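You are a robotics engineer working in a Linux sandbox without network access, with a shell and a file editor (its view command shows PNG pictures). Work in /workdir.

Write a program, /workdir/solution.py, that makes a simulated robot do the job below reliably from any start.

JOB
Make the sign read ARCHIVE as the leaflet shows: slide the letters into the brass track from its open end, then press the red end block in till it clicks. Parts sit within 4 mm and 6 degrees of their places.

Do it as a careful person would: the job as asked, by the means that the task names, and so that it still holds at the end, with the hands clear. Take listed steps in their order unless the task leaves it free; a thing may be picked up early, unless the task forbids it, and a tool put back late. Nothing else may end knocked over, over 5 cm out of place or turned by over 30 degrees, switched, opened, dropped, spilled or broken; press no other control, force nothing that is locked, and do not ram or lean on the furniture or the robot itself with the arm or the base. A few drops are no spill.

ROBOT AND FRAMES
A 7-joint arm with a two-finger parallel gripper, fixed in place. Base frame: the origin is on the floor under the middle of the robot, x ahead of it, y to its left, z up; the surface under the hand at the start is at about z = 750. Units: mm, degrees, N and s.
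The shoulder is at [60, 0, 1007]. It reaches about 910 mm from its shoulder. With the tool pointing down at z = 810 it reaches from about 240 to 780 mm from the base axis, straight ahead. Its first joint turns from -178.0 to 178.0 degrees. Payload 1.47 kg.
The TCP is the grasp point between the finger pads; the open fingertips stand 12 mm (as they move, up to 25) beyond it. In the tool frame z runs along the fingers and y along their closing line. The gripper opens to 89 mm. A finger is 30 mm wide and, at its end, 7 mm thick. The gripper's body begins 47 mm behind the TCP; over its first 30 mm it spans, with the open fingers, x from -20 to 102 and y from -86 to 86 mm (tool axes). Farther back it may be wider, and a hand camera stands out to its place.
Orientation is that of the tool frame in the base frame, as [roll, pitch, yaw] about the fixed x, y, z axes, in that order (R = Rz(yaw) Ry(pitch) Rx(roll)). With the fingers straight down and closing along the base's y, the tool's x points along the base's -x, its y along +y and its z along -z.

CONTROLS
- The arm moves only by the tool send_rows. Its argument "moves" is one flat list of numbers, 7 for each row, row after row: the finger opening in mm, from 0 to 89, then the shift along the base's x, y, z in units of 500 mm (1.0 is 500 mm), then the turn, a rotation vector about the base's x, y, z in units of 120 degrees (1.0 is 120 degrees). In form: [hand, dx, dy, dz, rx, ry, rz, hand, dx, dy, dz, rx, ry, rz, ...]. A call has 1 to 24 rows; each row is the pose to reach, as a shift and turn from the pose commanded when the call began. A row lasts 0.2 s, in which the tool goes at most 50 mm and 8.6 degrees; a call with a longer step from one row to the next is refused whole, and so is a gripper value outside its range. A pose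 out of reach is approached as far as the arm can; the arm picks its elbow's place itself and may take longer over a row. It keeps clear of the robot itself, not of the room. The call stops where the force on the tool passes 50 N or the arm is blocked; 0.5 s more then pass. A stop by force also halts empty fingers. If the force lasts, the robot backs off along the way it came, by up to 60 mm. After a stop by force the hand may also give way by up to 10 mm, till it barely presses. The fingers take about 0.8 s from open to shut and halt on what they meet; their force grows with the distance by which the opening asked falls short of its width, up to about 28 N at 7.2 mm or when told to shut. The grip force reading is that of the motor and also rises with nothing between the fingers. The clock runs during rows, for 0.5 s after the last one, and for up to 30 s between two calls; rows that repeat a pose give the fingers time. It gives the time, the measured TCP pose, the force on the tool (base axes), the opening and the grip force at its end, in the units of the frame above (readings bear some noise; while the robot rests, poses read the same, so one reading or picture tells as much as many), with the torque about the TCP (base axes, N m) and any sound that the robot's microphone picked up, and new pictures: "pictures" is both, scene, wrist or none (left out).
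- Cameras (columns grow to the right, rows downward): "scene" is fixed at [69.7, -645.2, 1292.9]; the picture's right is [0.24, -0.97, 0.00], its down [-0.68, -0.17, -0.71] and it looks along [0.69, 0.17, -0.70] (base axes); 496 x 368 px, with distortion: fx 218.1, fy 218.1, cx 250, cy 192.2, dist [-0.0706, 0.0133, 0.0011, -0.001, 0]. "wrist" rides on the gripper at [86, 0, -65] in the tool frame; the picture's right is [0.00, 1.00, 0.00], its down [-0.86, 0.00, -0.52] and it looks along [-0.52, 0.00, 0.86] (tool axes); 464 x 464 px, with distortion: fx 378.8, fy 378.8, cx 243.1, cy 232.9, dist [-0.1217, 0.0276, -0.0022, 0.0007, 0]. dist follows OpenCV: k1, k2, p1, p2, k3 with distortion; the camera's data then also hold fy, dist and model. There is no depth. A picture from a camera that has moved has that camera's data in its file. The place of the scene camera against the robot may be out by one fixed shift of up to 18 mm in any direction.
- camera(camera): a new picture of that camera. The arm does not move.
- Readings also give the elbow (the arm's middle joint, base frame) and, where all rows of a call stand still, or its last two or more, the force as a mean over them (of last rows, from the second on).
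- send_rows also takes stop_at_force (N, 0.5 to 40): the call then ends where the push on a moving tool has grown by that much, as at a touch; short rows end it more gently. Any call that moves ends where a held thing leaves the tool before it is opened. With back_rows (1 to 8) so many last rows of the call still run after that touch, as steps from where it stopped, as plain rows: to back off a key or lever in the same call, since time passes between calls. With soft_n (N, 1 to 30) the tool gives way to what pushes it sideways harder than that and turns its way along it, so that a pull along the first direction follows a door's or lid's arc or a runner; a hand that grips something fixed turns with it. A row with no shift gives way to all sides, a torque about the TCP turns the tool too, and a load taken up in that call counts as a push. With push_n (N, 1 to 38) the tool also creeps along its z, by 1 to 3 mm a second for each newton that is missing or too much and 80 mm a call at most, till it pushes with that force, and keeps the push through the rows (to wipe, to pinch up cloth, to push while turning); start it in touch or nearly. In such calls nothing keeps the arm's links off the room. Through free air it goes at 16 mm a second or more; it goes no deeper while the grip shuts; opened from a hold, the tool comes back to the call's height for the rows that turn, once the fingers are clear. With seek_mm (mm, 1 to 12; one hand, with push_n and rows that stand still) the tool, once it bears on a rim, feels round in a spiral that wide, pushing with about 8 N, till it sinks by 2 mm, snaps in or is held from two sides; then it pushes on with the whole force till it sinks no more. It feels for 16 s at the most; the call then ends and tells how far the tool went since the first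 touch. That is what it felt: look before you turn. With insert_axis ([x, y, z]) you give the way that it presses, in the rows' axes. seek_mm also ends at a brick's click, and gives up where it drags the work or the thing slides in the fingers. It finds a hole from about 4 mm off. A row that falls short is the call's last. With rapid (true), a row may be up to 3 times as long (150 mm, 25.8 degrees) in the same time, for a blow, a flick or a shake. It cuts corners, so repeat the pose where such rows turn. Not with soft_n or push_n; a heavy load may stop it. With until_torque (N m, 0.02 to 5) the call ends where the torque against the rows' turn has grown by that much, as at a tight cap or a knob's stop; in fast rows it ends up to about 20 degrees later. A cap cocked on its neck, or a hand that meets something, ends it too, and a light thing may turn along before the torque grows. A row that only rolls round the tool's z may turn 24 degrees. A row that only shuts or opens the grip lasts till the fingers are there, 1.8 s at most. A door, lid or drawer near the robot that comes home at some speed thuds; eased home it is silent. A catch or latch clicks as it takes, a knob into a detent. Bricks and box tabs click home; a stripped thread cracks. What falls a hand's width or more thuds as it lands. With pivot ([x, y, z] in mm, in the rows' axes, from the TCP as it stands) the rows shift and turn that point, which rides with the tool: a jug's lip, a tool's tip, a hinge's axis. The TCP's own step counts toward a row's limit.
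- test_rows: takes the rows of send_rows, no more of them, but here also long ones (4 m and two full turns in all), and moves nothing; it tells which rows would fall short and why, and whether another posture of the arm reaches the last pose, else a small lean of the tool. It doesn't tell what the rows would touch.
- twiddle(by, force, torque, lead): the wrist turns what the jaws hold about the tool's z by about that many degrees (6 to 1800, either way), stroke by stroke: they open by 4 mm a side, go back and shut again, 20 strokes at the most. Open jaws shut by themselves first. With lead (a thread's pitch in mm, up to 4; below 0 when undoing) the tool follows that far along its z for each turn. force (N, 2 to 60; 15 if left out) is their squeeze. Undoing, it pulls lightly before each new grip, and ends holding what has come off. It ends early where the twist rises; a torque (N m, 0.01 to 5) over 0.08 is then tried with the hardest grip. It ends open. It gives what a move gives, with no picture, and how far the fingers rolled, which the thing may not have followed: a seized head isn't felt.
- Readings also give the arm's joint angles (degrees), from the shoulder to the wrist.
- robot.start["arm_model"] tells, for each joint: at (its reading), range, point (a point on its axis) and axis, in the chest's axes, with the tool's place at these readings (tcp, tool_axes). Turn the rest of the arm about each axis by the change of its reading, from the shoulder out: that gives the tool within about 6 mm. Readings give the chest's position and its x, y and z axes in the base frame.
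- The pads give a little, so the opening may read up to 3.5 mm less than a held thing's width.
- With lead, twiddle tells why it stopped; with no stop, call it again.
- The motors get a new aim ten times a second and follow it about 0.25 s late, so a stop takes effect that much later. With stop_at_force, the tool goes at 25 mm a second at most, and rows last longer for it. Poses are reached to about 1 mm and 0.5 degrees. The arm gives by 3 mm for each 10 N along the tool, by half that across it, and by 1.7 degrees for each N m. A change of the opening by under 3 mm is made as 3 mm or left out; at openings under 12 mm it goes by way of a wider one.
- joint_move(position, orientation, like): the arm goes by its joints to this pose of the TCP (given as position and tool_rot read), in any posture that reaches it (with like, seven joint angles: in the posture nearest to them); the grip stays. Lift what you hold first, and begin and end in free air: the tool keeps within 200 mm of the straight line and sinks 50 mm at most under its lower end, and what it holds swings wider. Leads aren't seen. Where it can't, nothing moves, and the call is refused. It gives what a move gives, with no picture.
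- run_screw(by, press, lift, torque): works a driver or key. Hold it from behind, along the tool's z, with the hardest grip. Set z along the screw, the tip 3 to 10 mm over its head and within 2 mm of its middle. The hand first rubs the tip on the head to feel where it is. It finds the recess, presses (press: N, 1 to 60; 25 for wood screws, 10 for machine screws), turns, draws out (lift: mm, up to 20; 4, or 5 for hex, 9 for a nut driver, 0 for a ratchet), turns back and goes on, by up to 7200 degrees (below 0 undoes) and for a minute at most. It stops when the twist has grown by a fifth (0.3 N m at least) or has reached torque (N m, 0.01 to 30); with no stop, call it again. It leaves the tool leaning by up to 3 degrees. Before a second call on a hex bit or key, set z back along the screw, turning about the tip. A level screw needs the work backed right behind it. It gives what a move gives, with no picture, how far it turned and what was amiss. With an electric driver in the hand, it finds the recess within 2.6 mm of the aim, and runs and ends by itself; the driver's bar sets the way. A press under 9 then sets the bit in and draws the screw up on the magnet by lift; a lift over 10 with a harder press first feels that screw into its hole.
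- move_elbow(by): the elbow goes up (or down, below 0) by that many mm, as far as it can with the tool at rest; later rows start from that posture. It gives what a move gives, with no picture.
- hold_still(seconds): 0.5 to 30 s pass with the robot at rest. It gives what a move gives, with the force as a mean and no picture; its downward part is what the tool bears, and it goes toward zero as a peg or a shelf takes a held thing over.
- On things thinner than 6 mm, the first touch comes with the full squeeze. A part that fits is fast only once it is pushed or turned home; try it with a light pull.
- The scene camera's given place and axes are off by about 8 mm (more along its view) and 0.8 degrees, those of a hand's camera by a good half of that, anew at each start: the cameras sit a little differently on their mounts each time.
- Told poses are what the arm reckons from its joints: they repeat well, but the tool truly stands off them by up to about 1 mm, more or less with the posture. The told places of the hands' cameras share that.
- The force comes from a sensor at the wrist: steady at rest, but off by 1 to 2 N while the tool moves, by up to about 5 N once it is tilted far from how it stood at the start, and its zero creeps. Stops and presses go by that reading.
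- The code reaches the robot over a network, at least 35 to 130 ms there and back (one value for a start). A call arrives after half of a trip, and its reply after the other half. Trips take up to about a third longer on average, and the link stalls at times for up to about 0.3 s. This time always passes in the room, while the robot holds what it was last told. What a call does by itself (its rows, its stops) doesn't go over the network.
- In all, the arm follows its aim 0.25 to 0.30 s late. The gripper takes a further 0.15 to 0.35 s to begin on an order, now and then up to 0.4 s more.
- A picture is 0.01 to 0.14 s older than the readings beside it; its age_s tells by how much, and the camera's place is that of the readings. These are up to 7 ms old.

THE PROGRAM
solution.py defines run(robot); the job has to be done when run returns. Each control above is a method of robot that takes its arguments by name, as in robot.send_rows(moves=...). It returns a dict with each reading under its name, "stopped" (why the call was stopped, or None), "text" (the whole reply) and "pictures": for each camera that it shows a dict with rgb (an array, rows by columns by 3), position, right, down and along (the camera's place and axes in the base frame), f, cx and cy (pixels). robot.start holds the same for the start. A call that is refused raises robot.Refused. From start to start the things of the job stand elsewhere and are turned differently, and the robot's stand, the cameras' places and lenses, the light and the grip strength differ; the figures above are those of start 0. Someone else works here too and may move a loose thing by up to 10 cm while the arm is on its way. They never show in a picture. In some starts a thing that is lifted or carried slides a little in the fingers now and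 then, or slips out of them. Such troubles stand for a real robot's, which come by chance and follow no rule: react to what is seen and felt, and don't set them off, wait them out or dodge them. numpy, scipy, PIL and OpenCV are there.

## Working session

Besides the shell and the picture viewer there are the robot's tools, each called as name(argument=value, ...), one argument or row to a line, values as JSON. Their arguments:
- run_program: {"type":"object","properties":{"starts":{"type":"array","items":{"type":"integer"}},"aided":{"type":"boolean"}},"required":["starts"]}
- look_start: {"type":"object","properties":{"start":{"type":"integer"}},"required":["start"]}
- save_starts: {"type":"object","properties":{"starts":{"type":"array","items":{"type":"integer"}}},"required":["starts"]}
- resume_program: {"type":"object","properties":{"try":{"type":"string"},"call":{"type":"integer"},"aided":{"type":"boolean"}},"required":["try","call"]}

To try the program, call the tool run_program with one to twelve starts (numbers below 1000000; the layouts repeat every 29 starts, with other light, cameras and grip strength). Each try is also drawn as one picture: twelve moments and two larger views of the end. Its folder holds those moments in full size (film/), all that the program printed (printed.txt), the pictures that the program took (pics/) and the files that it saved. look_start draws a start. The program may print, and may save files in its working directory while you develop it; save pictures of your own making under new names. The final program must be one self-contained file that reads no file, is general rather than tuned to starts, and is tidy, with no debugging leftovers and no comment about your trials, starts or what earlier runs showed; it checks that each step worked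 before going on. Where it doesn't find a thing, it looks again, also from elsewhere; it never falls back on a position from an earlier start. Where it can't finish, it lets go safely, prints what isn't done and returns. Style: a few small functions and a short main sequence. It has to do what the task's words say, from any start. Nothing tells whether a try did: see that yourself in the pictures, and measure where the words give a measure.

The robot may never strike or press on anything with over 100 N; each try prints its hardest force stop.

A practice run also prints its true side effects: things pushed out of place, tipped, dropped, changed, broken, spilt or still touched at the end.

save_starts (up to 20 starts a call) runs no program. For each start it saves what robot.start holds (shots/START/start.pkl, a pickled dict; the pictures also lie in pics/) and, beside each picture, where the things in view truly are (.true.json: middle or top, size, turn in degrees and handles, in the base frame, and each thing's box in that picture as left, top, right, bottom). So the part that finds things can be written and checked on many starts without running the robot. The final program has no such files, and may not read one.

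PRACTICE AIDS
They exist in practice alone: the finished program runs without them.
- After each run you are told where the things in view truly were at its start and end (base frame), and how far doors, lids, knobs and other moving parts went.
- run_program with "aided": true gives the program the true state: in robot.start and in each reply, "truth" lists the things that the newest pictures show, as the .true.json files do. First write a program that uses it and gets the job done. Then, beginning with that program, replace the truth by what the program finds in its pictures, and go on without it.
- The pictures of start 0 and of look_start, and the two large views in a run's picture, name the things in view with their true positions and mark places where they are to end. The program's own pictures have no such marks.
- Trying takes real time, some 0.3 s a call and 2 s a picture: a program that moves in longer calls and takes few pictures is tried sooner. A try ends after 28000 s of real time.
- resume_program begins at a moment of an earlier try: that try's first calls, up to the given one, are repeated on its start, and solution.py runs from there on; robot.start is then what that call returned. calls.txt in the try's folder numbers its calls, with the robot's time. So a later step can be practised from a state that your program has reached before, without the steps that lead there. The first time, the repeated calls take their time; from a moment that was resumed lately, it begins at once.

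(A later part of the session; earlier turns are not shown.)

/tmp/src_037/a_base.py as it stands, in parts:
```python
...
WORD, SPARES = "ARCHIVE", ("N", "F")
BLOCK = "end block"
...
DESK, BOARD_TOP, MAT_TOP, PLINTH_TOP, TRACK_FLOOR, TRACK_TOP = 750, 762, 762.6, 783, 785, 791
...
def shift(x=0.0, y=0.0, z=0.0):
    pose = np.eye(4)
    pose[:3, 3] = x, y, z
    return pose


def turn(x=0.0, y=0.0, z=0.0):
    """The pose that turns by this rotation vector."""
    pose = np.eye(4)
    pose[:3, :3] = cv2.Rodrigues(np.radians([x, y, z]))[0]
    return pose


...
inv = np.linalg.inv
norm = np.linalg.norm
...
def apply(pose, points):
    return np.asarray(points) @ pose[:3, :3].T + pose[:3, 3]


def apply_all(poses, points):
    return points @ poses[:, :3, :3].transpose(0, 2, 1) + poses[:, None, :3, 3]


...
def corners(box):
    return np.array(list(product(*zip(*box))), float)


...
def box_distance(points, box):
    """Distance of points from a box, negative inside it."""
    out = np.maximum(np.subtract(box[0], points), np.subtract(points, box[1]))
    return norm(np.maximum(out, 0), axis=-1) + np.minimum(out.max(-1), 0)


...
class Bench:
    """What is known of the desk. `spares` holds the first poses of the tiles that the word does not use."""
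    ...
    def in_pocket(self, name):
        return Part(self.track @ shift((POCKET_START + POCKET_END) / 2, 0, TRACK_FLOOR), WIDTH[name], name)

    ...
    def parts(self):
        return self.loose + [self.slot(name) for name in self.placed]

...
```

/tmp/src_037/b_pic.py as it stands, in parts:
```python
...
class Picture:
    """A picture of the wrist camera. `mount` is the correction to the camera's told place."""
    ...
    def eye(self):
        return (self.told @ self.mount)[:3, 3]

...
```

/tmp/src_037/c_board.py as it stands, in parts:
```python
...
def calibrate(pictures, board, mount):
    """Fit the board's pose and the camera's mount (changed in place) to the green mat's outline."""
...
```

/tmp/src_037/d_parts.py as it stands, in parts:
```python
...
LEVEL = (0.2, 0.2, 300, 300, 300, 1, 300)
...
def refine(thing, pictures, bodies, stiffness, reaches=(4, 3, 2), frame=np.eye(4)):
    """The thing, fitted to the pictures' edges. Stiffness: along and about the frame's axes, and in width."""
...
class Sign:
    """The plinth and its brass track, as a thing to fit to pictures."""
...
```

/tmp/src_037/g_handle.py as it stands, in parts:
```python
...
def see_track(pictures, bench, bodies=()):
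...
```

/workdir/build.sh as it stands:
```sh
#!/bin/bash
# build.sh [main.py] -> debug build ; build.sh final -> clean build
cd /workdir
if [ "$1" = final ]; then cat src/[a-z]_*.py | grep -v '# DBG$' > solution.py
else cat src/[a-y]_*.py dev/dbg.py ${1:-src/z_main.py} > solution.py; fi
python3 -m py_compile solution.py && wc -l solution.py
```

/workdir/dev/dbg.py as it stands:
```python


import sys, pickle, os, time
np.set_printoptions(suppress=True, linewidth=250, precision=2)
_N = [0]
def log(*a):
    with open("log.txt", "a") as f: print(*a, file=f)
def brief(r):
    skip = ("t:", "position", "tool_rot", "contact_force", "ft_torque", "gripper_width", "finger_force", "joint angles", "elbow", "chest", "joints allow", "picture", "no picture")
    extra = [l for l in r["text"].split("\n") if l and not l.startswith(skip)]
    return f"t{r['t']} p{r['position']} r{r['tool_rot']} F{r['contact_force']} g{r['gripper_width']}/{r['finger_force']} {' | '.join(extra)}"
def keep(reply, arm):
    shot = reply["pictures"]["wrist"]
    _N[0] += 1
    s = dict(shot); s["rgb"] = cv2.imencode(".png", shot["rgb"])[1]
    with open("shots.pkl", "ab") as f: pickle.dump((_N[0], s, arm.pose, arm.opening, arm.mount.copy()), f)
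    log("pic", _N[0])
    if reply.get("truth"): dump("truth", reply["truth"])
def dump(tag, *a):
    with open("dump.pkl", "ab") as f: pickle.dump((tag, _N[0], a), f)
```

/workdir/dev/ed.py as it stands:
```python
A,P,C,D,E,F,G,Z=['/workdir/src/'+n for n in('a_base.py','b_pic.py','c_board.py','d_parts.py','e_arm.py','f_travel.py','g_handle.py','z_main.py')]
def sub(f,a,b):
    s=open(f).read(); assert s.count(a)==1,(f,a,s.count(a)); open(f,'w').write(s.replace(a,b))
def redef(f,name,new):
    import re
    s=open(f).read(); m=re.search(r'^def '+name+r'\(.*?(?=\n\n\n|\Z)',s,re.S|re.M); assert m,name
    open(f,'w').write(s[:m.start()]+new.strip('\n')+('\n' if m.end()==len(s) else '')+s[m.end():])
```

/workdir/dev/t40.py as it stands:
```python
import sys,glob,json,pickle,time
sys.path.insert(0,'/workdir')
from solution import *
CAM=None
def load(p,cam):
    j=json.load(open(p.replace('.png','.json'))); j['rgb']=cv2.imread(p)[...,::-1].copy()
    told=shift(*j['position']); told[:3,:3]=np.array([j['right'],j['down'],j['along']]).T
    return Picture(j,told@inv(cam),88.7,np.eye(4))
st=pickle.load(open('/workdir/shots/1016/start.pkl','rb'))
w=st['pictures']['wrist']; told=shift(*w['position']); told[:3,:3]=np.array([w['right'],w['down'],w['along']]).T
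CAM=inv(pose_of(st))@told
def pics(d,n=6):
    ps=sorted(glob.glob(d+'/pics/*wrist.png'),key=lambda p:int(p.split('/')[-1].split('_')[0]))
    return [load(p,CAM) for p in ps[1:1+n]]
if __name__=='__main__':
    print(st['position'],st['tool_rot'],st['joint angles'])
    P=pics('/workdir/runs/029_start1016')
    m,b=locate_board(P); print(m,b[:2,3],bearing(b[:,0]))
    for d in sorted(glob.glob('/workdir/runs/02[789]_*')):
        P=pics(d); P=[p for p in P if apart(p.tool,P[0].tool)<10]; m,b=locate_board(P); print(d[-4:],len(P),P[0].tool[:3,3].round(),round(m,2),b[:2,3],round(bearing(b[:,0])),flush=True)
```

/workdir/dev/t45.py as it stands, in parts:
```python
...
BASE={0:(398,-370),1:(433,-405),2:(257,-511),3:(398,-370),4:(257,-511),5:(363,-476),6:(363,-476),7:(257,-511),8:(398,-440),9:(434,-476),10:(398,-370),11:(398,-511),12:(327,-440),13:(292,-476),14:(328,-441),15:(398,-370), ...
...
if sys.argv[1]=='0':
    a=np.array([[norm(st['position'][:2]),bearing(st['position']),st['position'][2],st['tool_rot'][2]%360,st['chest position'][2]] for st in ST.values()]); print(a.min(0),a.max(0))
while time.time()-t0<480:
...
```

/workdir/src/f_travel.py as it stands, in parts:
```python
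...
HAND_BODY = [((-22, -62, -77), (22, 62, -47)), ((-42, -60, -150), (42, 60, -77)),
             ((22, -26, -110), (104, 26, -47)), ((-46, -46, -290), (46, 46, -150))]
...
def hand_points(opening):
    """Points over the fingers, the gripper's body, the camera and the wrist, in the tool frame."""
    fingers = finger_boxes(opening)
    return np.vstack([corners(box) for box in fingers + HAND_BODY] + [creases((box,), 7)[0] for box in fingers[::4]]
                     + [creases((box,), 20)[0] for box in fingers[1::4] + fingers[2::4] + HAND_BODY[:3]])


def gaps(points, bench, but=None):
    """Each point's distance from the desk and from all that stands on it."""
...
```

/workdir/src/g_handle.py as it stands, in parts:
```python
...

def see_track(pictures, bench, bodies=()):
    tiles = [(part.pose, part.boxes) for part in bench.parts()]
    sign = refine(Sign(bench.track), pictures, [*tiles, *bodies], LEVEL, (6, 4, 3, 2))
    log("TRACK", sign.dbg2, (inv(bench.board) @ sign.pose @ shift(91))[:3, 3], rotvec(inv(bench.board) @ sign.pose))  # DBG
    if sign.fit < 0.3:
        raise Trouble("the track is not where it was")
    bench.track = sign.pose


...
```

```bash
cd /workdir/dev; python3 - <<'EOF'
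exec(open('ed.py').read())
redef(F,'clearance','''
def clearance(poses, opening, bench, but=None):
    """How far the hand keeps from everything, with an extra margin between its body and the corners of tall things."""
    poses = np.reshape(poses, (-1, 4, 4))
    peaks = np.vstack([apply(pose, corners(box)) for pose, boxes in bench.bodies(but) for box in boxes])
    peaks = apply_all(inv(poses), peaks[peaks[:, 2] > DESK + 30])
    from_body = np.min([box_distance(peaks, box).min(1) for box in HAND_BODY], 0) - 8
    return np.minimum(gaps(apply_all(poses, hand_points(round(opening))), bench, but).min(1), from_body)
''')
EOF
cd ..; ./build.sh final; cd dev; cat > t49.py <<'EOF'
from t40 import *
exec([l for l in open('t45.py') if l.startswith('BASE=')][0])
def pairs(d):
    s=int(d.split('start')[-1]); B=shift(*BASE[s%29])@turn(z=-135); mount=np.eye(4)
    ps=sorted(glob.glob(d+'/pics/*wrist.png'),key=lambda p:int(p.split('/')[-1].split('_')[0]))[1:]
    def ld(p,op):
        j=json.load(open(p.replace('.png','.json'))); j['rgb']=cv2.imread(p)[...,::-1].copy()
        told=shift(*j['position']); told[:3,:3]=np.array([j['right'],j['down'],j['along']]).T
        return Picture(j,told@inv(CAM),op,mount)
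    def tool(p):
        j=json.load(open(p.replace('.png','.json'))); told=shift(*j['position']); told[:3,:3]=np.array([j['right'],j['down'],j['along']]).T; return told@inv(CAM)
    B,ag=calibrate([ld(p,89) for p in ps[6:32]],B,mount)
    T=[(inv(B)@tool(p))[:3,3] for p in ps]
    idx=[i for i in range(33,len(ps)) if abs(T[i][0]-91)<22 and abs(T[i][1])<20 and T[i][2]<865 and abs(T[i-1][2]-895)<4 and abs(T[i-1][1])<20]
    return B,[(i,[ld(ps[i-1],11),ld(ps[i],11)]) for i in idx]
if __name__=='__main__':
  for d in sorted(glob.glob('/workdir/runs/032_*')+glob.glob('/workdir/runs/028_*')):
    B,PP=pairs(d); out=[]
    for n,(i,P) in enumerate(PP):
        b=Bench(B,B,placed=list(WORD[:n])); name=(*WORD,BLOCK)[min(n,7)]; held=b.in_pocket(name)
        bodies=[(p.pose,p.boxes) for p in b.parts()]+[(shift(z=18)@held.pose,held.boxes)]
        s=refine(Sign(B),P,bodies,LEVEL,(6,4,3,2))
        w=[refine(Sign(B@shift(x,y)@turn(z=a)),P,bodies,LEVEL,(6,4,3,2)) for x,y,a in((10,-10,-4),(-10,10,4),(15,0,0),(0,18,0),(-16,0,0))]
        w=[v for v in w if norm(v.centre-s.centre)>2]
        out.append('%.2f/%d(%.2f/%d)'%(s.fit,s.evidence,max([v.fit for v in w]+[0]),max([v.evidence for v in w]+[0])))
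    print(d[-5:],' '.join(out[::2]+out[-2:] if '58001' not in d else out),flush=True)
EOF
python3 t49.py
```

```text
1649 solution.py
t1015 0.70/153(0.32/127) 0.66/145(0.38/93) 0.57/159(0.31/138) 0.73/151(0.32/125) 0.73/151(0.32/125) 0.67/148(0.32/94)
t1017 0.72/162(0.28/141) 0.76/171(0.28/140) 0.54/172(0.29/151) 0.75/154(0.30/127) 0.75/154(0.30/127) 0.78/140(0.37/90)
t1019 0.57/144(0.37/129) 0.64/156(0.29/133) 0.75/173(0.35/119) 0.67/138(0.29/107) 0.67/138(0.29/107) 0.68/119(0.38/73)
t1021 0.59/145(0.34/121) 0.60/143(0.34/126) 0.62/147(0.38/119) 0.71/139(0.35/87) 0.71/139(0.35/87) 0.68/122(0.33/69)
t1028 0.64/163(0.34/142) 0.59/166(0.34/147) 0.66/192(0.34/164) 0.60/161(0.35/141) 0.60/161(0.35/141) 0.75/165(0.34/109)
t1032 0.57/146(0.36/122) 0.63/149(0.38/124) 0.64/156(0.37/127) 0.59/142(0.32/113) 0.59/142(0.32/113) 0.69/134(0.32/78)
t1033 0.61/141(0.30/77) 0.56/158(0.29/130) 0.76/178(0.31/121) 0.54/135(0.27/105) 0.54/135(0.27/105) 0.75/140(0.33/89)
t1037 0.60/163(0.29/138) 0.65/166(0.29/140) 0.63/172(0.30/146) 0.65/148(0.32/116) 0.65/148(0.32/116) 0.70/133(0.31/80)
t1038 0.66/178(0.32/122) 0.59/143(0.32/116) 0.60/134(0.29/110) 0.66/114(0.28/86) 0.66/114(0.28/86) 0.66/133(0.28/82)
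t1043 0.66/179(0.35/151) 0.67/174(0.37/117) 0.65/164(0.29/146) 0.64/141(0.33/123) 0.64/141(0.33/123) 0.70/157(0.32/93)
58001 0.60/143(0.33/116) 0.57/137(0.34/116) 0.59/132(0.31/114) 0.59/140(0.33/117) 0.54/138(0.35/119) 0.57/138(0.31/118) 0.70/133(0.28/78) 0.30/9(0.57/105) 0.17/-49(0.58/103)
58002 0.71/161(0.35/135) 0.70/168(0.38/140) 0.57/182(0.38/152) 0.58/143(0.27/121) 0.58/143(0.27/121) 0.70/100(0.32/46)
58004 0.59/150(0.33/127) 0.65/159(0.29/138) 0.62/163(0.31/134) 0.65/142(0.30/126) 0.65/142(0.30/126) 0.74/153(0.31/102)
58007 0.55/143(0.33/116) 0.61/151(0.33/129) 0.71/169(0.29/108) 0.62/134(0.31/110) 0.62/134(0.31/110) 0.66/139(0.31/86)
58009 0.60/169(0.29/150) 0.62/168(0.39/148) 0.62/172(0.30/144) 0.64/136(0.28/114) 0.64/136(0.28/114) 0.71/144(0.34/97)
58011 0.56/124(0.31/104) 0.56/129(0.31/80) 0.56/136(0.33/105) 0.57/111(0.30/88) 0.57/111(0.30/88) 0.66/115(0.28/64)
58013 0.61/158(0.39/140) 0.64/164(0.40/139) 0.62/191(0.28/165) 0.63/145(0.30/117) 0.64/156(0.37/130) 0.63/145(0.30/117)
58017 0.60/167(0.35/137) 0.64/169(0.37/145) 0.67/175(0.40/142) 0.67/146(0.28/121) 0.67/146(0.28/121) 0.74/136(0.38/79)
58018 0.64/133(0.30/76) 0.59/145(0.30/124) 0.66/150(0.29/118) 0.66/144(0.29/125) 0.66/144(0.29/125) 0.70/140(0.33/88)
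58020 0.65/140(0.31/117) 0.67/139(0.28/111) 0.66/148(0.30/117) 0.70/138(0.31/109) 0.70/138(0.31/109) 0.71/159(0.31/109)
58023 0.66/174(0.32/123) 0.64/160(0.31/131) 0.74/176(0.40/129) 0.67/145(0.34/112) 0.67/145(0.34/112) 0.72/125(0.39/77)
58024 0.51/134(0.32/114) 0.67/159(0.30/136) 0.62/161(0.31/141) 0.69/146(0.32/116) 0.69/146(0.32/116) 0.70/138(0.35/88)
```

```bash
cd /workdir/dev; grep -n "def see_track" -A9 ../src/*.py | cut -d- -f3- ; python3 - <<'EOF'
exec(open('ed.py').read())
import glob
f=[f for f in glob.glob('/workdir/src/*.py') if 'def see_track' in open(f).read()][0]
sub(f,'''def see_track(pictures, bench, bodies=()):
''','''def see_track(pictures, bench, bodies=()):
    """Note where the pictures show the track, at or near its last place."""
''')
sub(f,'''    sign = refine(Sign(bench.track), pictures, [*tiles, *bodies], LEVEL, (6, 4, 3, 2))
''','''    signs = [refine(Sign(bench.track @ shift(x, y)), pictures, [*tiles, *bodies], LEVEL, (6, 4, 3, 2))
             for x, y in product((0, -8, 8, -16, 16), repeat=2)]
    sign = signs[0] if signs[0].fit > 0.45 else max(signs, key=lambda sign: sign.evidence)
''')
sub(f,'''    if sign.fit < 0.3:
''','''    if sign.fit < 0.3 or sign.evidence < 40:
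''')
EOF
cd ..; ./build.sh; cp -r src /tmp/src_038; cat runs/032_start58023/printed.txt; grep -n "DBG" src/e_arm.py | cut -c1-200
```

```text
../src/g_handle.py:334:def see_track(pictures, bench, bodies=()):
    tiles = [(part.pose, part.boxes) for part in bench.parts()]
    sign = refine(Sign(bench.track), pictures, [*tiles, *bodies], LEVEL, (6, 4, 3, 2))
    log("TRACK", sign.dbg2, (inv(bench.board) @ sign.pose @ shift(91))[:3, 3], rotvec(inv(bench.board) @ sign.pose))  # DBG
    if sign.fit < 0.3:
        raise Trouble("the track is not where it was")
    bench.track = sign.pose


def aim(arm, point, target):
1701 solution.py
I: the part is not in the fingers; looking again
The sign reads ARCHIVE and the end block is home.
92:        log("send", np.round(steps[-1], 1), len(steps), options, brief(self.reading))  # DBG
111:            log("REFUSED", self.posture.round(), posture.round(), goal[:3, 3])  # DBG
116:        log("swing", posture.round(), "dq", abs(posture - self.posture).max().round(), brief(self.reading))  # DBG
126:        keep(reply, self)  # DBG
```

run_program(
  starts=[58023,58013],
  aided=true,
)

```text
start 58023: the program ran to its end; ended at 1497 s after 822 calls; force stops 0; side effects: none; picture: runs/038_start58023/film.png
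truly, at the start (base frame, mm): letter a tile middle [470.0, -570.0, 782.0], turned 11.0 degrees; letter r tile middle [170.0, -687.0, 782.0], turned 33.0 degrees; letter c tile middle [388.0, -398.0, 770.0], turned -90.0 degrees; letter h tile middle [151.0, -777.0, 770.0], turned -2.0 degrees; letter i tile middle [394.0, -607.0, 782.0], turned -163.0 degrees; letter v tile middle [474.0, -437.0, 782.0], turned 79.0 degrees; letter e tile middle [556.0, -421.0, 782.0], turned 169.0 degrees; end block middle [295.0, -814.0, 770.0], turned 45.0 degrees; index card middle [728.0, -346.0, 751.0], turned -132.0 degrees
truly, at the end (base frame, mm): letter a tile middle [428.0, -482.0, 805.0], turned -135.0 degrees; letter r tile middle [408.0, -502.0, 805.0], turned -135.0 degrees; letter c tile middle [390.0, -520.0, 805.0], turned -135.0 degrees; letter h tile middle [370.0, -540.0, 805.0], turned -135.0 degrees; letter i tile middle [355.0, -555.0, 805.0], turned -135.0 degrees; letter v tile middle [339.0, -571.0, 805.0], turned -135.0 degrees; letter e tile middle [320.0, -590.0, 805.0], turned -135.0 degrees; end block middle [299.0, -611.0, 797.0], turned 45.0 degrees; sign base middle [363.0, -547.0, 785.0], turned -135.0 degrees; sign parts board middle [400.0, -583.0, 764.0], turned -135.0 degrees; letter f tile middle [336.0, -711.0, 782.0], turned -135.0 degrees; stationery drawer middle [292.0, -363.0, 637.0], slid to 0.0 (shut 0.0, open 270.0); sign leaflet middle [582.0, -713.0, 883.0], turned -135.0 degrees
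truly, parts that move: stationery drawer slides from 0 (shut) to 270 (open) mm: 0 at the start, 0 to 0 on the way, 0 at the end; white-clipped folder cover turns from 0 (shut) to 182 (open) degrees: -0 at the start, -0 to -0 on the way, -0 at the end; manila folder cover turns from 0 (shut) to 182 (open) degrees: -0 at the start, -0 to -0 on the way, -0 at the end; navy folder cover turns from 0 (shut) to 182 (open) degrees: -0 at the start, -0 to -0 on the way, -0 at the end
R: the held thing left the tool; looking again
end block: the held thing left the tool; looking again
end block: the held thing left the tool; looking again
end block: the part is not in the fingers; looking again
The sign reads ARCHIVE and the end block is home.

start 58013: the program ran to its end; ended at 1124 s after 613 calls; force stops 0; side effects: none; picture: runs/038_start58013/film.png
truly, at the start (base frame, mm): letter a tile middle [409.0, -533.0, 782.0], turned -112.0 degrees; letter r tile middle [126.0, -636.0, 782.0], turned -90.0 degrees; letter c tile middle [255.0, -387.0, 770.0], turned -84.0 degrees; letter h tile middle [109.0, -701.0, 770.0], turned 157.0 degrees; letter i tile middle [326.0, -520.0, 783.0], turned -122.0 degrees; letter v tile middle [394.0, -361.0, 782.0], turned 52.0 degrees; letter e tile middle [534.0, -259.0, 770.0], turned -150.0 degrees; end block middle [170.0, -779.0, 758.0], turned 31.0 degrees; sign base middle [292.0, -476.0, 785.0], turned -135.0 degrees; letter f tile middle [265.0, -640.0, 782.0], turned -135.0 degrees; sign parts board middle [329.0, -513.0, 764.0], turned -135.0 degrees
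truly, at the end (base frame, mm): letter a tile middle [357.0, -411.0, 805.0], turned -135.0 degrees; letter r tile middle [338.0, -431.0, 805.0], turned -135.0 degrees; letter c tile middle [319.0, -450.0, 805.0], turned -135.0 degrees; letter h tile middle [300.0, -469.0, 805.0], turned -135.0 degrees; letter i tile middle [284.0, -484.0, 805.0], turned -135.0 degrees; letter v tile middle [269.0, -500.0, 805.0], turned -135.0 degrees; letter e tile middle [250.0, -519.0, 805.0], turned -135.0 degrees; end block middle [228.0, -541.0, 797.0], turned -135.0 degrees; sign base middle [292.0, -476.0, 785.0], turned -135.0 degrees; sign parts board middle [329.0, -513.0, 764.0], turned -135.0 degrees; letter n tile middle [439.0, -467.0, 782.0], turned -135.0 degrees; letter f tile middle [265.0, -640.0, 782.0], turned -135.0 degrees; sign leaflet middle [526.0, -653.0, 883.0], turned -135.0 degrees
truly, parts that move: white-clipped folder cover turns from 0 (shut) to 182 (open) degrees: -0 at the start, -0 to -0 on the way, -0 at the end; manila folder cover turns from 0 (shut) to 182 (open) degrees: -0 at the start, -0 to -0 on the way, -0 at the end; navy folder cover turns from 0 (shut) to 182 (open) degrees: -0 at the start, -0 to -0 on the way, -0 at the end
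R: the part is not in the fingers; looking again
C: the held thing left the tool; looking again
The sign reads ARCHIVE and the end block is home.
```

```bash
cd /workdir && cat build.sh && ./build.sh final && grep -c DBG solution.py; python3 -c "import solution; print('ok')"; wc -l solution.py
```

```text
#!/bin/bash
# build.sh [main.py] -> debug build ; build.sh final -> clean build
cd /workdir
if [ "$1" = final ]; then cat src/[a-z]_*.py | grep -v '# DBG$' > solution.py
else cat src/[a-y]_*.py dev/dbg.py ${1:-src/z_main.py} > solution.py; fi
python3 -m py_compile solution.py && wc -l solution.py
1652 solution.py
0
ok
1652 solution.py
```

```bash
cd /workdir && cp solution.py /tmp/final_039.py && grep -c DBG solution.py; sed -n 1,420p solution.py
```

```text
0
"""Set the word ARCHIVE in the brass track of a letter sign and lock it with the end block.

Units are mm, degrees and N. A pose is a 4 x 4 matrix. A part's frame has its origin under the
middle of its foot, x along its width, z up, and its letter on the -y face. The frames of the board
and of the track lie under the middle of the green mat and of the plinth, at floor level, with x
toward the track's open end and y toward the leaflet.
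"""
import re
from dataclasses import dataclass, field, replace
from functools import lru_cache
from itertools import compress, cycle, permutations, product

import cv2
import numpy as np
from scipy.ndimage import maximum_filter
from scipy.spatial.transform import Rotation

WORD, SPARES = "ARCHIVE", ("N", "F")
BLOCK = "end block"
WIDTH = {"A": 29, "R": 26, "C": 27, "H": 28, "I": 15, "V": 30, "E": 24, "N": 31, "F": 22, BLOCK: 32}

DESK, BOARD_TOP, MAT_TOP, PLINTH_TOP, TRACK_FLOOR, TRACK_TOP = 750, 762, 762.6, 783, 785, 791
FOLDER_TOP, LEAFLET_WIDTH = 767, 420
CLOSED_END, POCKET_START, POCKET_END = -106.5, 74.3, 107.5
BOARD = ((-275, -58, DESK), (275, 162, BOARD_TOP))
BOARD_RIM = ((-275, 154, BOARD_TOP), (275, 162, 778))
PLINTH = ((-114.5, -30, MAT_TOP), (114.5, 30, PLINTH_TOP))
RAIL = ((-110.5, -12.5, PLINTH_TOP), (110.7, 12.5, TRACK_TOP))
END_STOP = ((-110.5, -12.5, TRACK_TOP), (CLOSED_END, 12.5, 807))
SIGN = (PLINTH, RAIL, END_STOP)
FINGER_ROOM = ((-110, -32, 779), (165, 32, 900))


class Trouble(Exception):
    """A step did not work out."""


# ---------------------------------------------------------------- geometry

def shift(x=0.0, y=0.0, z=0.0):
    pose = np.eye(4)
    pose[:3, 3] = x, y, z
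    return pose


def turn(x=0.0, y=0.0, z=0.0):
    """The pose that turns by this rotation vector."""
    pose = np.eye(4)
    pose[:3, :3] = cv2.Rodrigues(np.radians([x, y, z]))[0]
    return pose


def nudge(step):
    return shift(*step[:3]) @ turn(*step[3:6])


inv = np.linalg.inv
norm = np.linalg.norm
DOWN = turn(y=180)


def apply(pose, points):
    return np.asarray(points) @ pose[:3, :3].T + pose[:3, 3]


def apply_all(poses, points):
    return points @ poses[:, :3, :3].transpose(0, 2, 1) + poses[:, None, :3, 3]


def rotvec(pose):
    return Rotation.from_matrix(pose[:3, :3]).as_rotvec(degrees=True)


def apart(a, b):
    return norm(a[:3, 3] - b[:3, 3])


def bearing(vector):
    return np.degrees(np.arctan2(vector[1], vector[0]))


def corners(box):
    return np.array(list(product(*zip(*box))), float)


def grown(box, by):
    return np.subtract(box[0], by), np.add(box[1], by)


def box_distance(points, box):
    """Distance of points from a box, negative inside it."""
    out = np.maximum(np.subtract(box[0], points), np.subtract(points, box[1]))
    return norm(np.maximum(out, 0), axis=-1) + np.minimum(out.max(-1), 0)


def hidden(points, eye, boxes):
    """Which points have one of the boxes between them and the eye."""
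    ray = eye - points + 1e-7
    blocked = np.zeros(ray.shape[:-1], bool)
    for low, high in boxes:
        a, b = (low - points) / ray, (high - points) / ray
        enter, leave = np.minimum(a, b).max(-1), np.maximum(a, b).min(-1)
        blocked |= (leave > np.maximum(enter, 0) + 1e-4) & (enter < 1)
    return blocked


def part_boxes(width, block):
    if block:
        return ((-16, -8.9, 0), (16, 8.9, 8.2)), ((-12.5, -5.5, 8.2), (12.5, 5.5, 24))
    half = width / 2
    return ((-half, -9, 0), (half, 9, 4)), ((-half, -6, 4), (half, 6, 40))


@lru_cache(None)
def creases(boxes, spacing):
    """Points along the edges of a body made of boxes, and the edges' directions."""
    points, directions = [], []
    for box, axis in product(boxes, range(3)):
        along, side, up = np.roll(np.eye(3), -axis, 0)
        length = box[1][axis] - box[0][axis]
        count = max(1, round(length / spacing))
        for corner in corners(box)[corners(box)[:, axis] == box[0][axis]]:
            edge = corner + np.outer((np.arange(count) + 0.5) * length / count, along)
            filled = sum(np.any([box_distance(edge + a * side + b * up, c) < 0 for c in boxes], 0)
                         for a, b in product((-0.1, 0.1), repeat=2))
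            points += list(edge[filled % 2 == 1])
            directions += [along] * int((filled % 2).sum())
    return np.array(points), np.array(directions)


@dataclass(eq=False)
class Part:
    """A letter tile or the end block; a tile has no name until its letter has been read."""
    pose: np.ndarray
    width: float
    name: str = None
    fit: float = 0.0
    evidence: float = 0.0

    @property
    def boxes(self):
        return part_boxes(self.width, self.name == BLOCK)

    @property
    def height(self):
        return self.boxes[1][1][2]

    @property
    def centre(self):
        return apply(self.pose, [0, 0, self.height / 2])

    @property
    def upright(self):
        return self.pose[2, 2] > 0.95

    def is_at(self, pose):
        return apart(self.pose, pose) < 30 and norm(rotvec(inv(pose) @ self.pose)) < 22

    def edges(self, spacing=2.5):
        nominal = round(self.width)
        points, directions = creases(part_boxes(nominal, self.name == BLOCK), spacing)
        return points * [self.width / nominal, 1, 1], directions


@dataclass
class Bench:
    """What is known of the desk. `spares` holds the first poses of the tiles that the word does not use."""
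    board: np.ndarray
    track: np.ndarray
    loose: list = field(default_factory=list)
    placed: list = field(default_factory=list)
    clutter: list = field(default_factory=list)
    leaflet: float = 0.0
    spares: dict = field(default_factory=dict)
    upset: set = field(default_factory=set)

    def slot(self, name):
        """The part as it is to sit in the finished sign."""
        if name == BLOCK:
            return self.in_pocket(name)
        x = CLOSED_END + sum(WIDTH[letter] for letter in WORD[:WORD.index(name)]) + WIDTH[name] / 2
        return Part(self.track @ shift(x, 0, TRACK_FLOOR), WIDTH[name], name)

    def in_pocket(self, name):
        return Part(self.track @ shift((POCKET_START + POCKET_END) / 2, 0, TRACK_FLOOR), WIDTH[name], name)

    def in_track(self, part):
        """Whether the part stands in the track, the right way round."""
        local = inv(self.track) @ part.pose
        x, y, z = local[:3, 3]
        square = abs(local[0, 0]) > 0.98 if part.name == BLOCK else np.diag(local).min() > 0.992
        return part.upright and square and CLOSED_END < x < POCKET_END and abs(y) < 2.5 and z < TRACK_FLOOR + 3.5

    def fixtures(self):
        """Bodies, as (pose, boxes), that a part may rest on."""
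        return [(self.board, (BOARD, BOARD_RIM)), (self.track, SIGN), *self.clutter]

    def parts(self):
        return self.loose + [self.slot(name) for name in self.placed]

    def bodies(self, but=None):
        """All bodies on the desk, less the part that is at `but`."""
        return self.fixtures() + [(part.pose, part.boxes) for part in self.parts()
                                  if but is None or norm(part.centre - but.centre) > 10]

    def vacant(self, spot):
        """Whether no known part is at this spot, seen from above."""
        column = np.linspace([*spot[:2], DESK], [*spot[:2], DESK + 80], 17)
        return all(box_distance(apply(inv(part.pose), column), part.boxes[1]).min() > 4 for part in self.parts())

    def headroom(self, points):
        """How far points keep from the leaflet's slope behind the board and from the back of the desk."""
        x, y, z = np.moveaxis(apply(inv(self.board), points), -1, 0)
        beside = np.minimum.reduce([abs(x - self.leaflet) - LEAFLET_WIDTH / 2 - 4, 300 - y, x + 360])
        return np.maximum(0.89 * (BOARD[1][1] + 11 - y) + 0.45 * (z - DESK), beside)

    def ground(self, points):
        """The height of the surface under these points."""
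        level = np.full(np.shape(points)[:-1], float(DESK))
        for pose, boxes in self.fixtures():
            flat = apply(inv(pose), points)[..., :2]
            for low, high in boxes[:2]:
                level = np.maximum(level, high[2] * (box_distance(flat, (low[:2], high[:2])) < 0))
        return level


# ---------------------------------------------------------------- pictures

def fingertip(opening):
    """How far the fingertips stand beyond the TCP."""
    return np.interp(opening, (0, 12, 30, 45, 60, 75, 89), (24.4, 25, 24.9, 23.5, 21.1, 17.1, 12.2))


def finger_boxes(opening):
    inner, tip = opening / 2, fingertip(opening)
    right = [((-15, inner, tip - 14), (15, inner + 8, tip)), ((-15, inner, tip - 32), (15, inner + 13, tip - 14)),
             ((-16, inner, tip - 50), (16, inner + 30, tip - 32)), ((-18, inner, -60), (18, inner + 46, tip - 50))]
    return right + [((x0, -y1, z0), (x1, -y0, z1)) for (x0, y0, z0), (x1, y1, z1) in right]


class Picture:
    """A picture of the wrist camera. `mount` is the correction to the camera's told place."""

    def __init__(self, shot, tool, opening, mount):
        self.rgb, self.tool, self.mount = np.asarray(shot["rgb"]), tool, mount
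        self.told = shift(*shot["position"])
        self.told[:3, :3] = np.array([shot["right"], shot["down"], shot["along"]]).T
        self.focal = np.array([shot["f"], shot.get("fy", shot["f"])])
        self.middle = np.array([shot["cx"], shot["cy"]])
        self.distortion = shot.get("dist", np.zeros(5))
        self.smooth = cv2.GaussianBlur(self.rgb.astype(np.float32), (0, 0), 0.9)
        self.clear = self._clear_of_fingers(opening)
        slope = (cv2.Sobel(self.smooth, -1, 1, 0) + 1j * cv2.Sobel(self.smooth, -1, 0, 1)) / 8
        # Edge direction as a doubled angle; the length goes toward 1 on a distinct edge.
        self.grain = -(slope ** 2).sum(2) / ((abs(slope) ** 2).sum(2) + 16) * self.clear

    def _clear_of_fingers(self, opening):
        clear = np.zeros(self.rgb.shape[:2], np.uint8)
        clear[3:-3, 3:-3] = 1
        for box in finger_boxes(opening):
            outline = self.project(apply(self.tool, corners(grown(box, 1))))
            cv2.fillConvexPoly(clear, cv2.convexHull(outline.astype(np.int32)), 0)
        return clear

    @property
    def eye(self):
        return (self.told @ self.mount)[:3, 3]

    def project(self, points):
        seen = apply(inv(self.told @ self.mount), points)
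        flat = seen[..., :2] / np.maximum(seen[..., 2:], 1)
        x, y = np.moveaxis(flat, -1, 0)
        k1, k2, p1, p2, k3 = self.distortion
        r = np.minimum(x * x + y * y, 1.5)
        skew = np.stack([2 * p1 * x * y + p2 * (r + 2 * x * x), p1 * (r + 2 * y * y) + 2 * p2 * x * y], -1)
        bent = flat * (1 + r * (k1 + r * (k2 + r * k3)))[..., None] + skew * (r < 1.5)[..., None]
        return np.clip(bent * self.focal + self.middle, -5000, 5000)

    def tangents(self, points, directions):
        """Where edge points are seen, and the edges' directions there, in pixels per mm."""
        pixels = self.project(points)
        return pixels, (self.project(points + directions) - pixels) @ [1, 1j]

    def alignment(self, pixels, tangent):
        """1 where a distinct edge runs along the tangent, -1 where one runs across it."""
        grain = sample(self.grain.view(np.float32).reshape(*self.clear.shape, 2), pixels) @ [1, 1j]
        return (grain * tangent.conj() ** 2).real / (abs(tangent) ** 2 + 1e-9)

    def shows(self, points, bodies=()):
        """Which points are in the picture and behind neither the fingers nor these bodies."""
        shown = sample(self.clear, self.project(points), cv2.INTER_NEAREST) > 0
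        for pose, boxes in bodies:
            back = inv(pose)
            shown &= ~hidden(apply(back, points), apply(back, self.eye), boxes)
        return shown

    def find_edges(self, points, directions, reach, brighter=None):
        """The picture's edges within `reach` pixels of a model's: their places, normals and weights.

        With `brighter`, only edges count where the red channel rises in these directions.
        """
        pixels, tangent = self.tangents(points, directions)
        normals = np.stack([tangent.imag, -tangent.real], 1) / (abs(tangent)[:, None] + 1e-9)
        steps = np.arange(-reach - 1.5, reach + 1.6, 0.5)
        probes = pixels[:, None] + steps[:, None] * normals[:, None]
        profile = sample(self.smooth, probes, cv2.INTER_CUBIC)
        slope = (profile[:, 4:] - profile[:, :-4]) / 2
        if brighter is None:
            slope = norm(slope, axis=2)
        else:
            slope = slope[..., 0] * np.sign(((self.project(points + brighter) - pixels) * normals).sum(1))[:, None]
        before, here, after, steps = slope[:, :-2], slope[:, 1:-1], slope[:, 2:], steps[3:-3]
        merit = (here >= before) * (here > after) * np.sqrt(np.maximum(here - 1.5, 0)) * np.exp(-(steps / reach) ** 2)
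        best = np.arange(len(pixels)), merit.argmax(1)
        between = 0.25 * (before - after)[best] / np.minimum((before - 2 * here + after)[best], -1e-6)
        found = pixels + (steps[best[1]] + np.clip(between, -0.25, 0.25))[:, None] * normals
        return found, normals, np.maximum(self.alignment(found, tangent), 0) ** 2 * (merit[best] > 0)


def sample(image, pixels, how=cv2.INTER_LINEAR):
    pixels = np.asarray(pixels, np.float32)
    if not pixels.size:
        return np.zeros(pixels.shape[:-1] + image.shape[2:], image.dtype)
    rows = pixels.reshape(-1, pixels.shape[-2] if pixels.ndim > 1 else 1, 2)
    return cv2.remap(image, rows, None, how).reshape(pixels.shape[:-1] + image.shape[2:])


def robust_step(misfit, weights, scale, stiffness, drift=0.0):
    """The step that minimises a nearly linear misfit; springs pull `drift` + step toward zero."""
    springs = np.diag(np.square(stiffness, dtype=float))
    step = np.zeros(len(springs))
    error = misfit(step)
    slopes = np.stack([(misfit(probe) - error) / 0.01 for probe in 0.01 * np.eye(len(step))], 1)
    for _ in range(4):
        trust = slopes.T * weights / (1 + ((error + slopes @ step) / scale) ** 2)
        step = -np.linalg.solve(trust @ slopes + springs, trust @ error + springs @ (drift + 0 * step))
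    return step


# ---------------------------------------------------------------- finding the board and the track

def plan_grid(xs, ys, z):
    x, y = np.meshgrid(xs, ys)
    return np.stack([x, y, np.full(x.shape, float(z))], -1)


def guess_boards(pictures):
    """The board's likeliest rough poses, from the pattern of light and dark in a plan view."""
    cell = 6
    axis = np.arange(-1100, 1101, cell)
    grid = plan_grid(axis, axis, BOARD_TOP)
    total, count = np.zeros(grid.shape[:2]), np.zeros(grid.shape[:2])
    for picture in pictures:
        weight = picture.shows(grid) * (300 / norm(grid - picture.eye, axis=2)) ** 2
        total += weight * np.log(sample(picture.smooth, picture.project(grid))[..., :2].min(2) + 20)
        count += weight
    seen = (count > 0).astype(np.float32)
    plan = (total / (count + 1e-9)).astype(np.float32)
    around = plan_grid(*[np.arange(-372, 373, cell)] * 2, 0)
    best, yaws = np.zeros(plan.shape), np.zeros(plan.shape)
    for yaw in range(0, 360, 3):
        x, y, _ = np.moveaxis(apply(turn(z=-yaw), around), -1, 0)
        window = np.float32((abs(x) < 315) & (y > -100) & (y < 150))
        wood = (abs(x) < 275) & (y > -58) & ((abs(x) > 130) | (abs(y) > 45))
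        bright = window * wood
        n, b, p, pp, pb = (cv2.filter2D(image, -1, kernel, borderType=cv2.BORDER_CONSTANT) for image, kernel in
                           ((seen, window), (seen, bright), (plan, window), (plan ** 2, window), (plan, bright)))
        n = np.maximum(n, 1)
        match = (pb - p * b / n) / np.sqrt(np.maximum((pp - p * p / n) * (b - b * b / n), 1e3))
        match *= np.minimum(1, n / window.sum() / 0.6)
        best, yaws = np.maximum(best, match), np.where(match > best, yaw, yaws)
    peaks = np.argsort(-best * (best == maximum_filter(best, 11)), axis=None)[:12]
    return [shift(*grid.reshape(-1, 3)[peak, :2]) @ turn(z=yaws.flat[peak]) for peak in peaks]


def calibrate(pictures, board, mount):
    """Fit the board's pose and the camera's mount (changed in place) to the green mat's outline."""
    points, directions = creases((((-130, -45, MAT_TOP - 1), (130, 45, MAT_TOP)),), 4)
    points, directions = points[points[:, 2] == MAT_TOP], directions[points[:, 2] == MAT_TOP]
    outward = np.sign(points) * (1 - directions) * [1, 1, 0]
    for reach in (26, 18, 10, 5, 3):
        sign = [(board, [grown(box, (reach / 3 + 1, reach / 3 + 1, -0.2)) for box in SIGN])]
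        matches = []
        for picture in pictures:
            shown = picture.shows(apply(board, points), sign)
            matches.append((picture, points[shown], *picture.find_edges(
                apply(board, points[shown]), directions[shown] @ board[:3, :3].T, reach,
                outward[shown] @ board[:3, :3].T)))
        before = mount.copy()

        def misfit(step):
            mount[:] = before @ nudge(step)
            pose = board @ shift(*step[6:8]) @ turn(z=step[8])
            return np.concatenate([((picture.project(apply(pose, own)) - found) * normals).sum(1)
                                   for picture, own, found, normals, _ in matches])

        weights = np.concatenate([match[4] for match in matches])
        drift = np.r_[before[:3, 3], rotvec(before), 0, 0, 0]
        step = robust_step(misfit, weights, reach / 4, np.repeat([0.15, 2, 0.01], 3) * reach, drift)
        agreeing = (weights * (abs(misfit(step)) < 1.2)).sum() / max(len(weights), 300)
        board = board @ shift(*step[6:8]) @ turn(z=step[8])
    return board, agreeing


# ---------------------------------------------------------------- finding and reading the parts

RESTING = (0.2, 0.2, 1.5, 0.5, 0.5, 0.1, 50)
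UNMOVED = (0.5, 0.5, 3, 3, 3, 1, 50)
LEVEL = (0.2, 0.2, 300, 300, 300, 1, 300)
IN_HAND = (1.5, 1, 1.5, 10, 1, 10, 50)

STROKES = {
    "A": [[(-1, -1), (0, 1), (1, -1)], [(-0.6, -0.4), (0.6, -0.4)]],
    "R": [[(-1, -1), (-1, 1), (0, 1), (0.5, 0.75), (0.5, 0.3), (0, 0), (-1, 0)], [(0, 0), (1, -1)]],
    "C": [[(0.15 + 1.15 * np.cos(a), np.sin(a)) for a in np.radians(np.arange(45, 316, 22.5))]],
    "H": [[(-1, -1), (-1, 1)], [(1, -1), (1, 1)], [(-1, 0), (1, 0)]],
    "I": [[(0, -1), (0, 1)]],
    "V": [[(-1, 1), (0, -1), (1, 1)]],
    "E": [[(1, -1), (-1, -1), (-1, 1), (1, 1)], [(-1, 0), (0.9, 0)]],
    "N": [[(-1, -1), (-1, 1), (1, -1), (1, 1)]],
```

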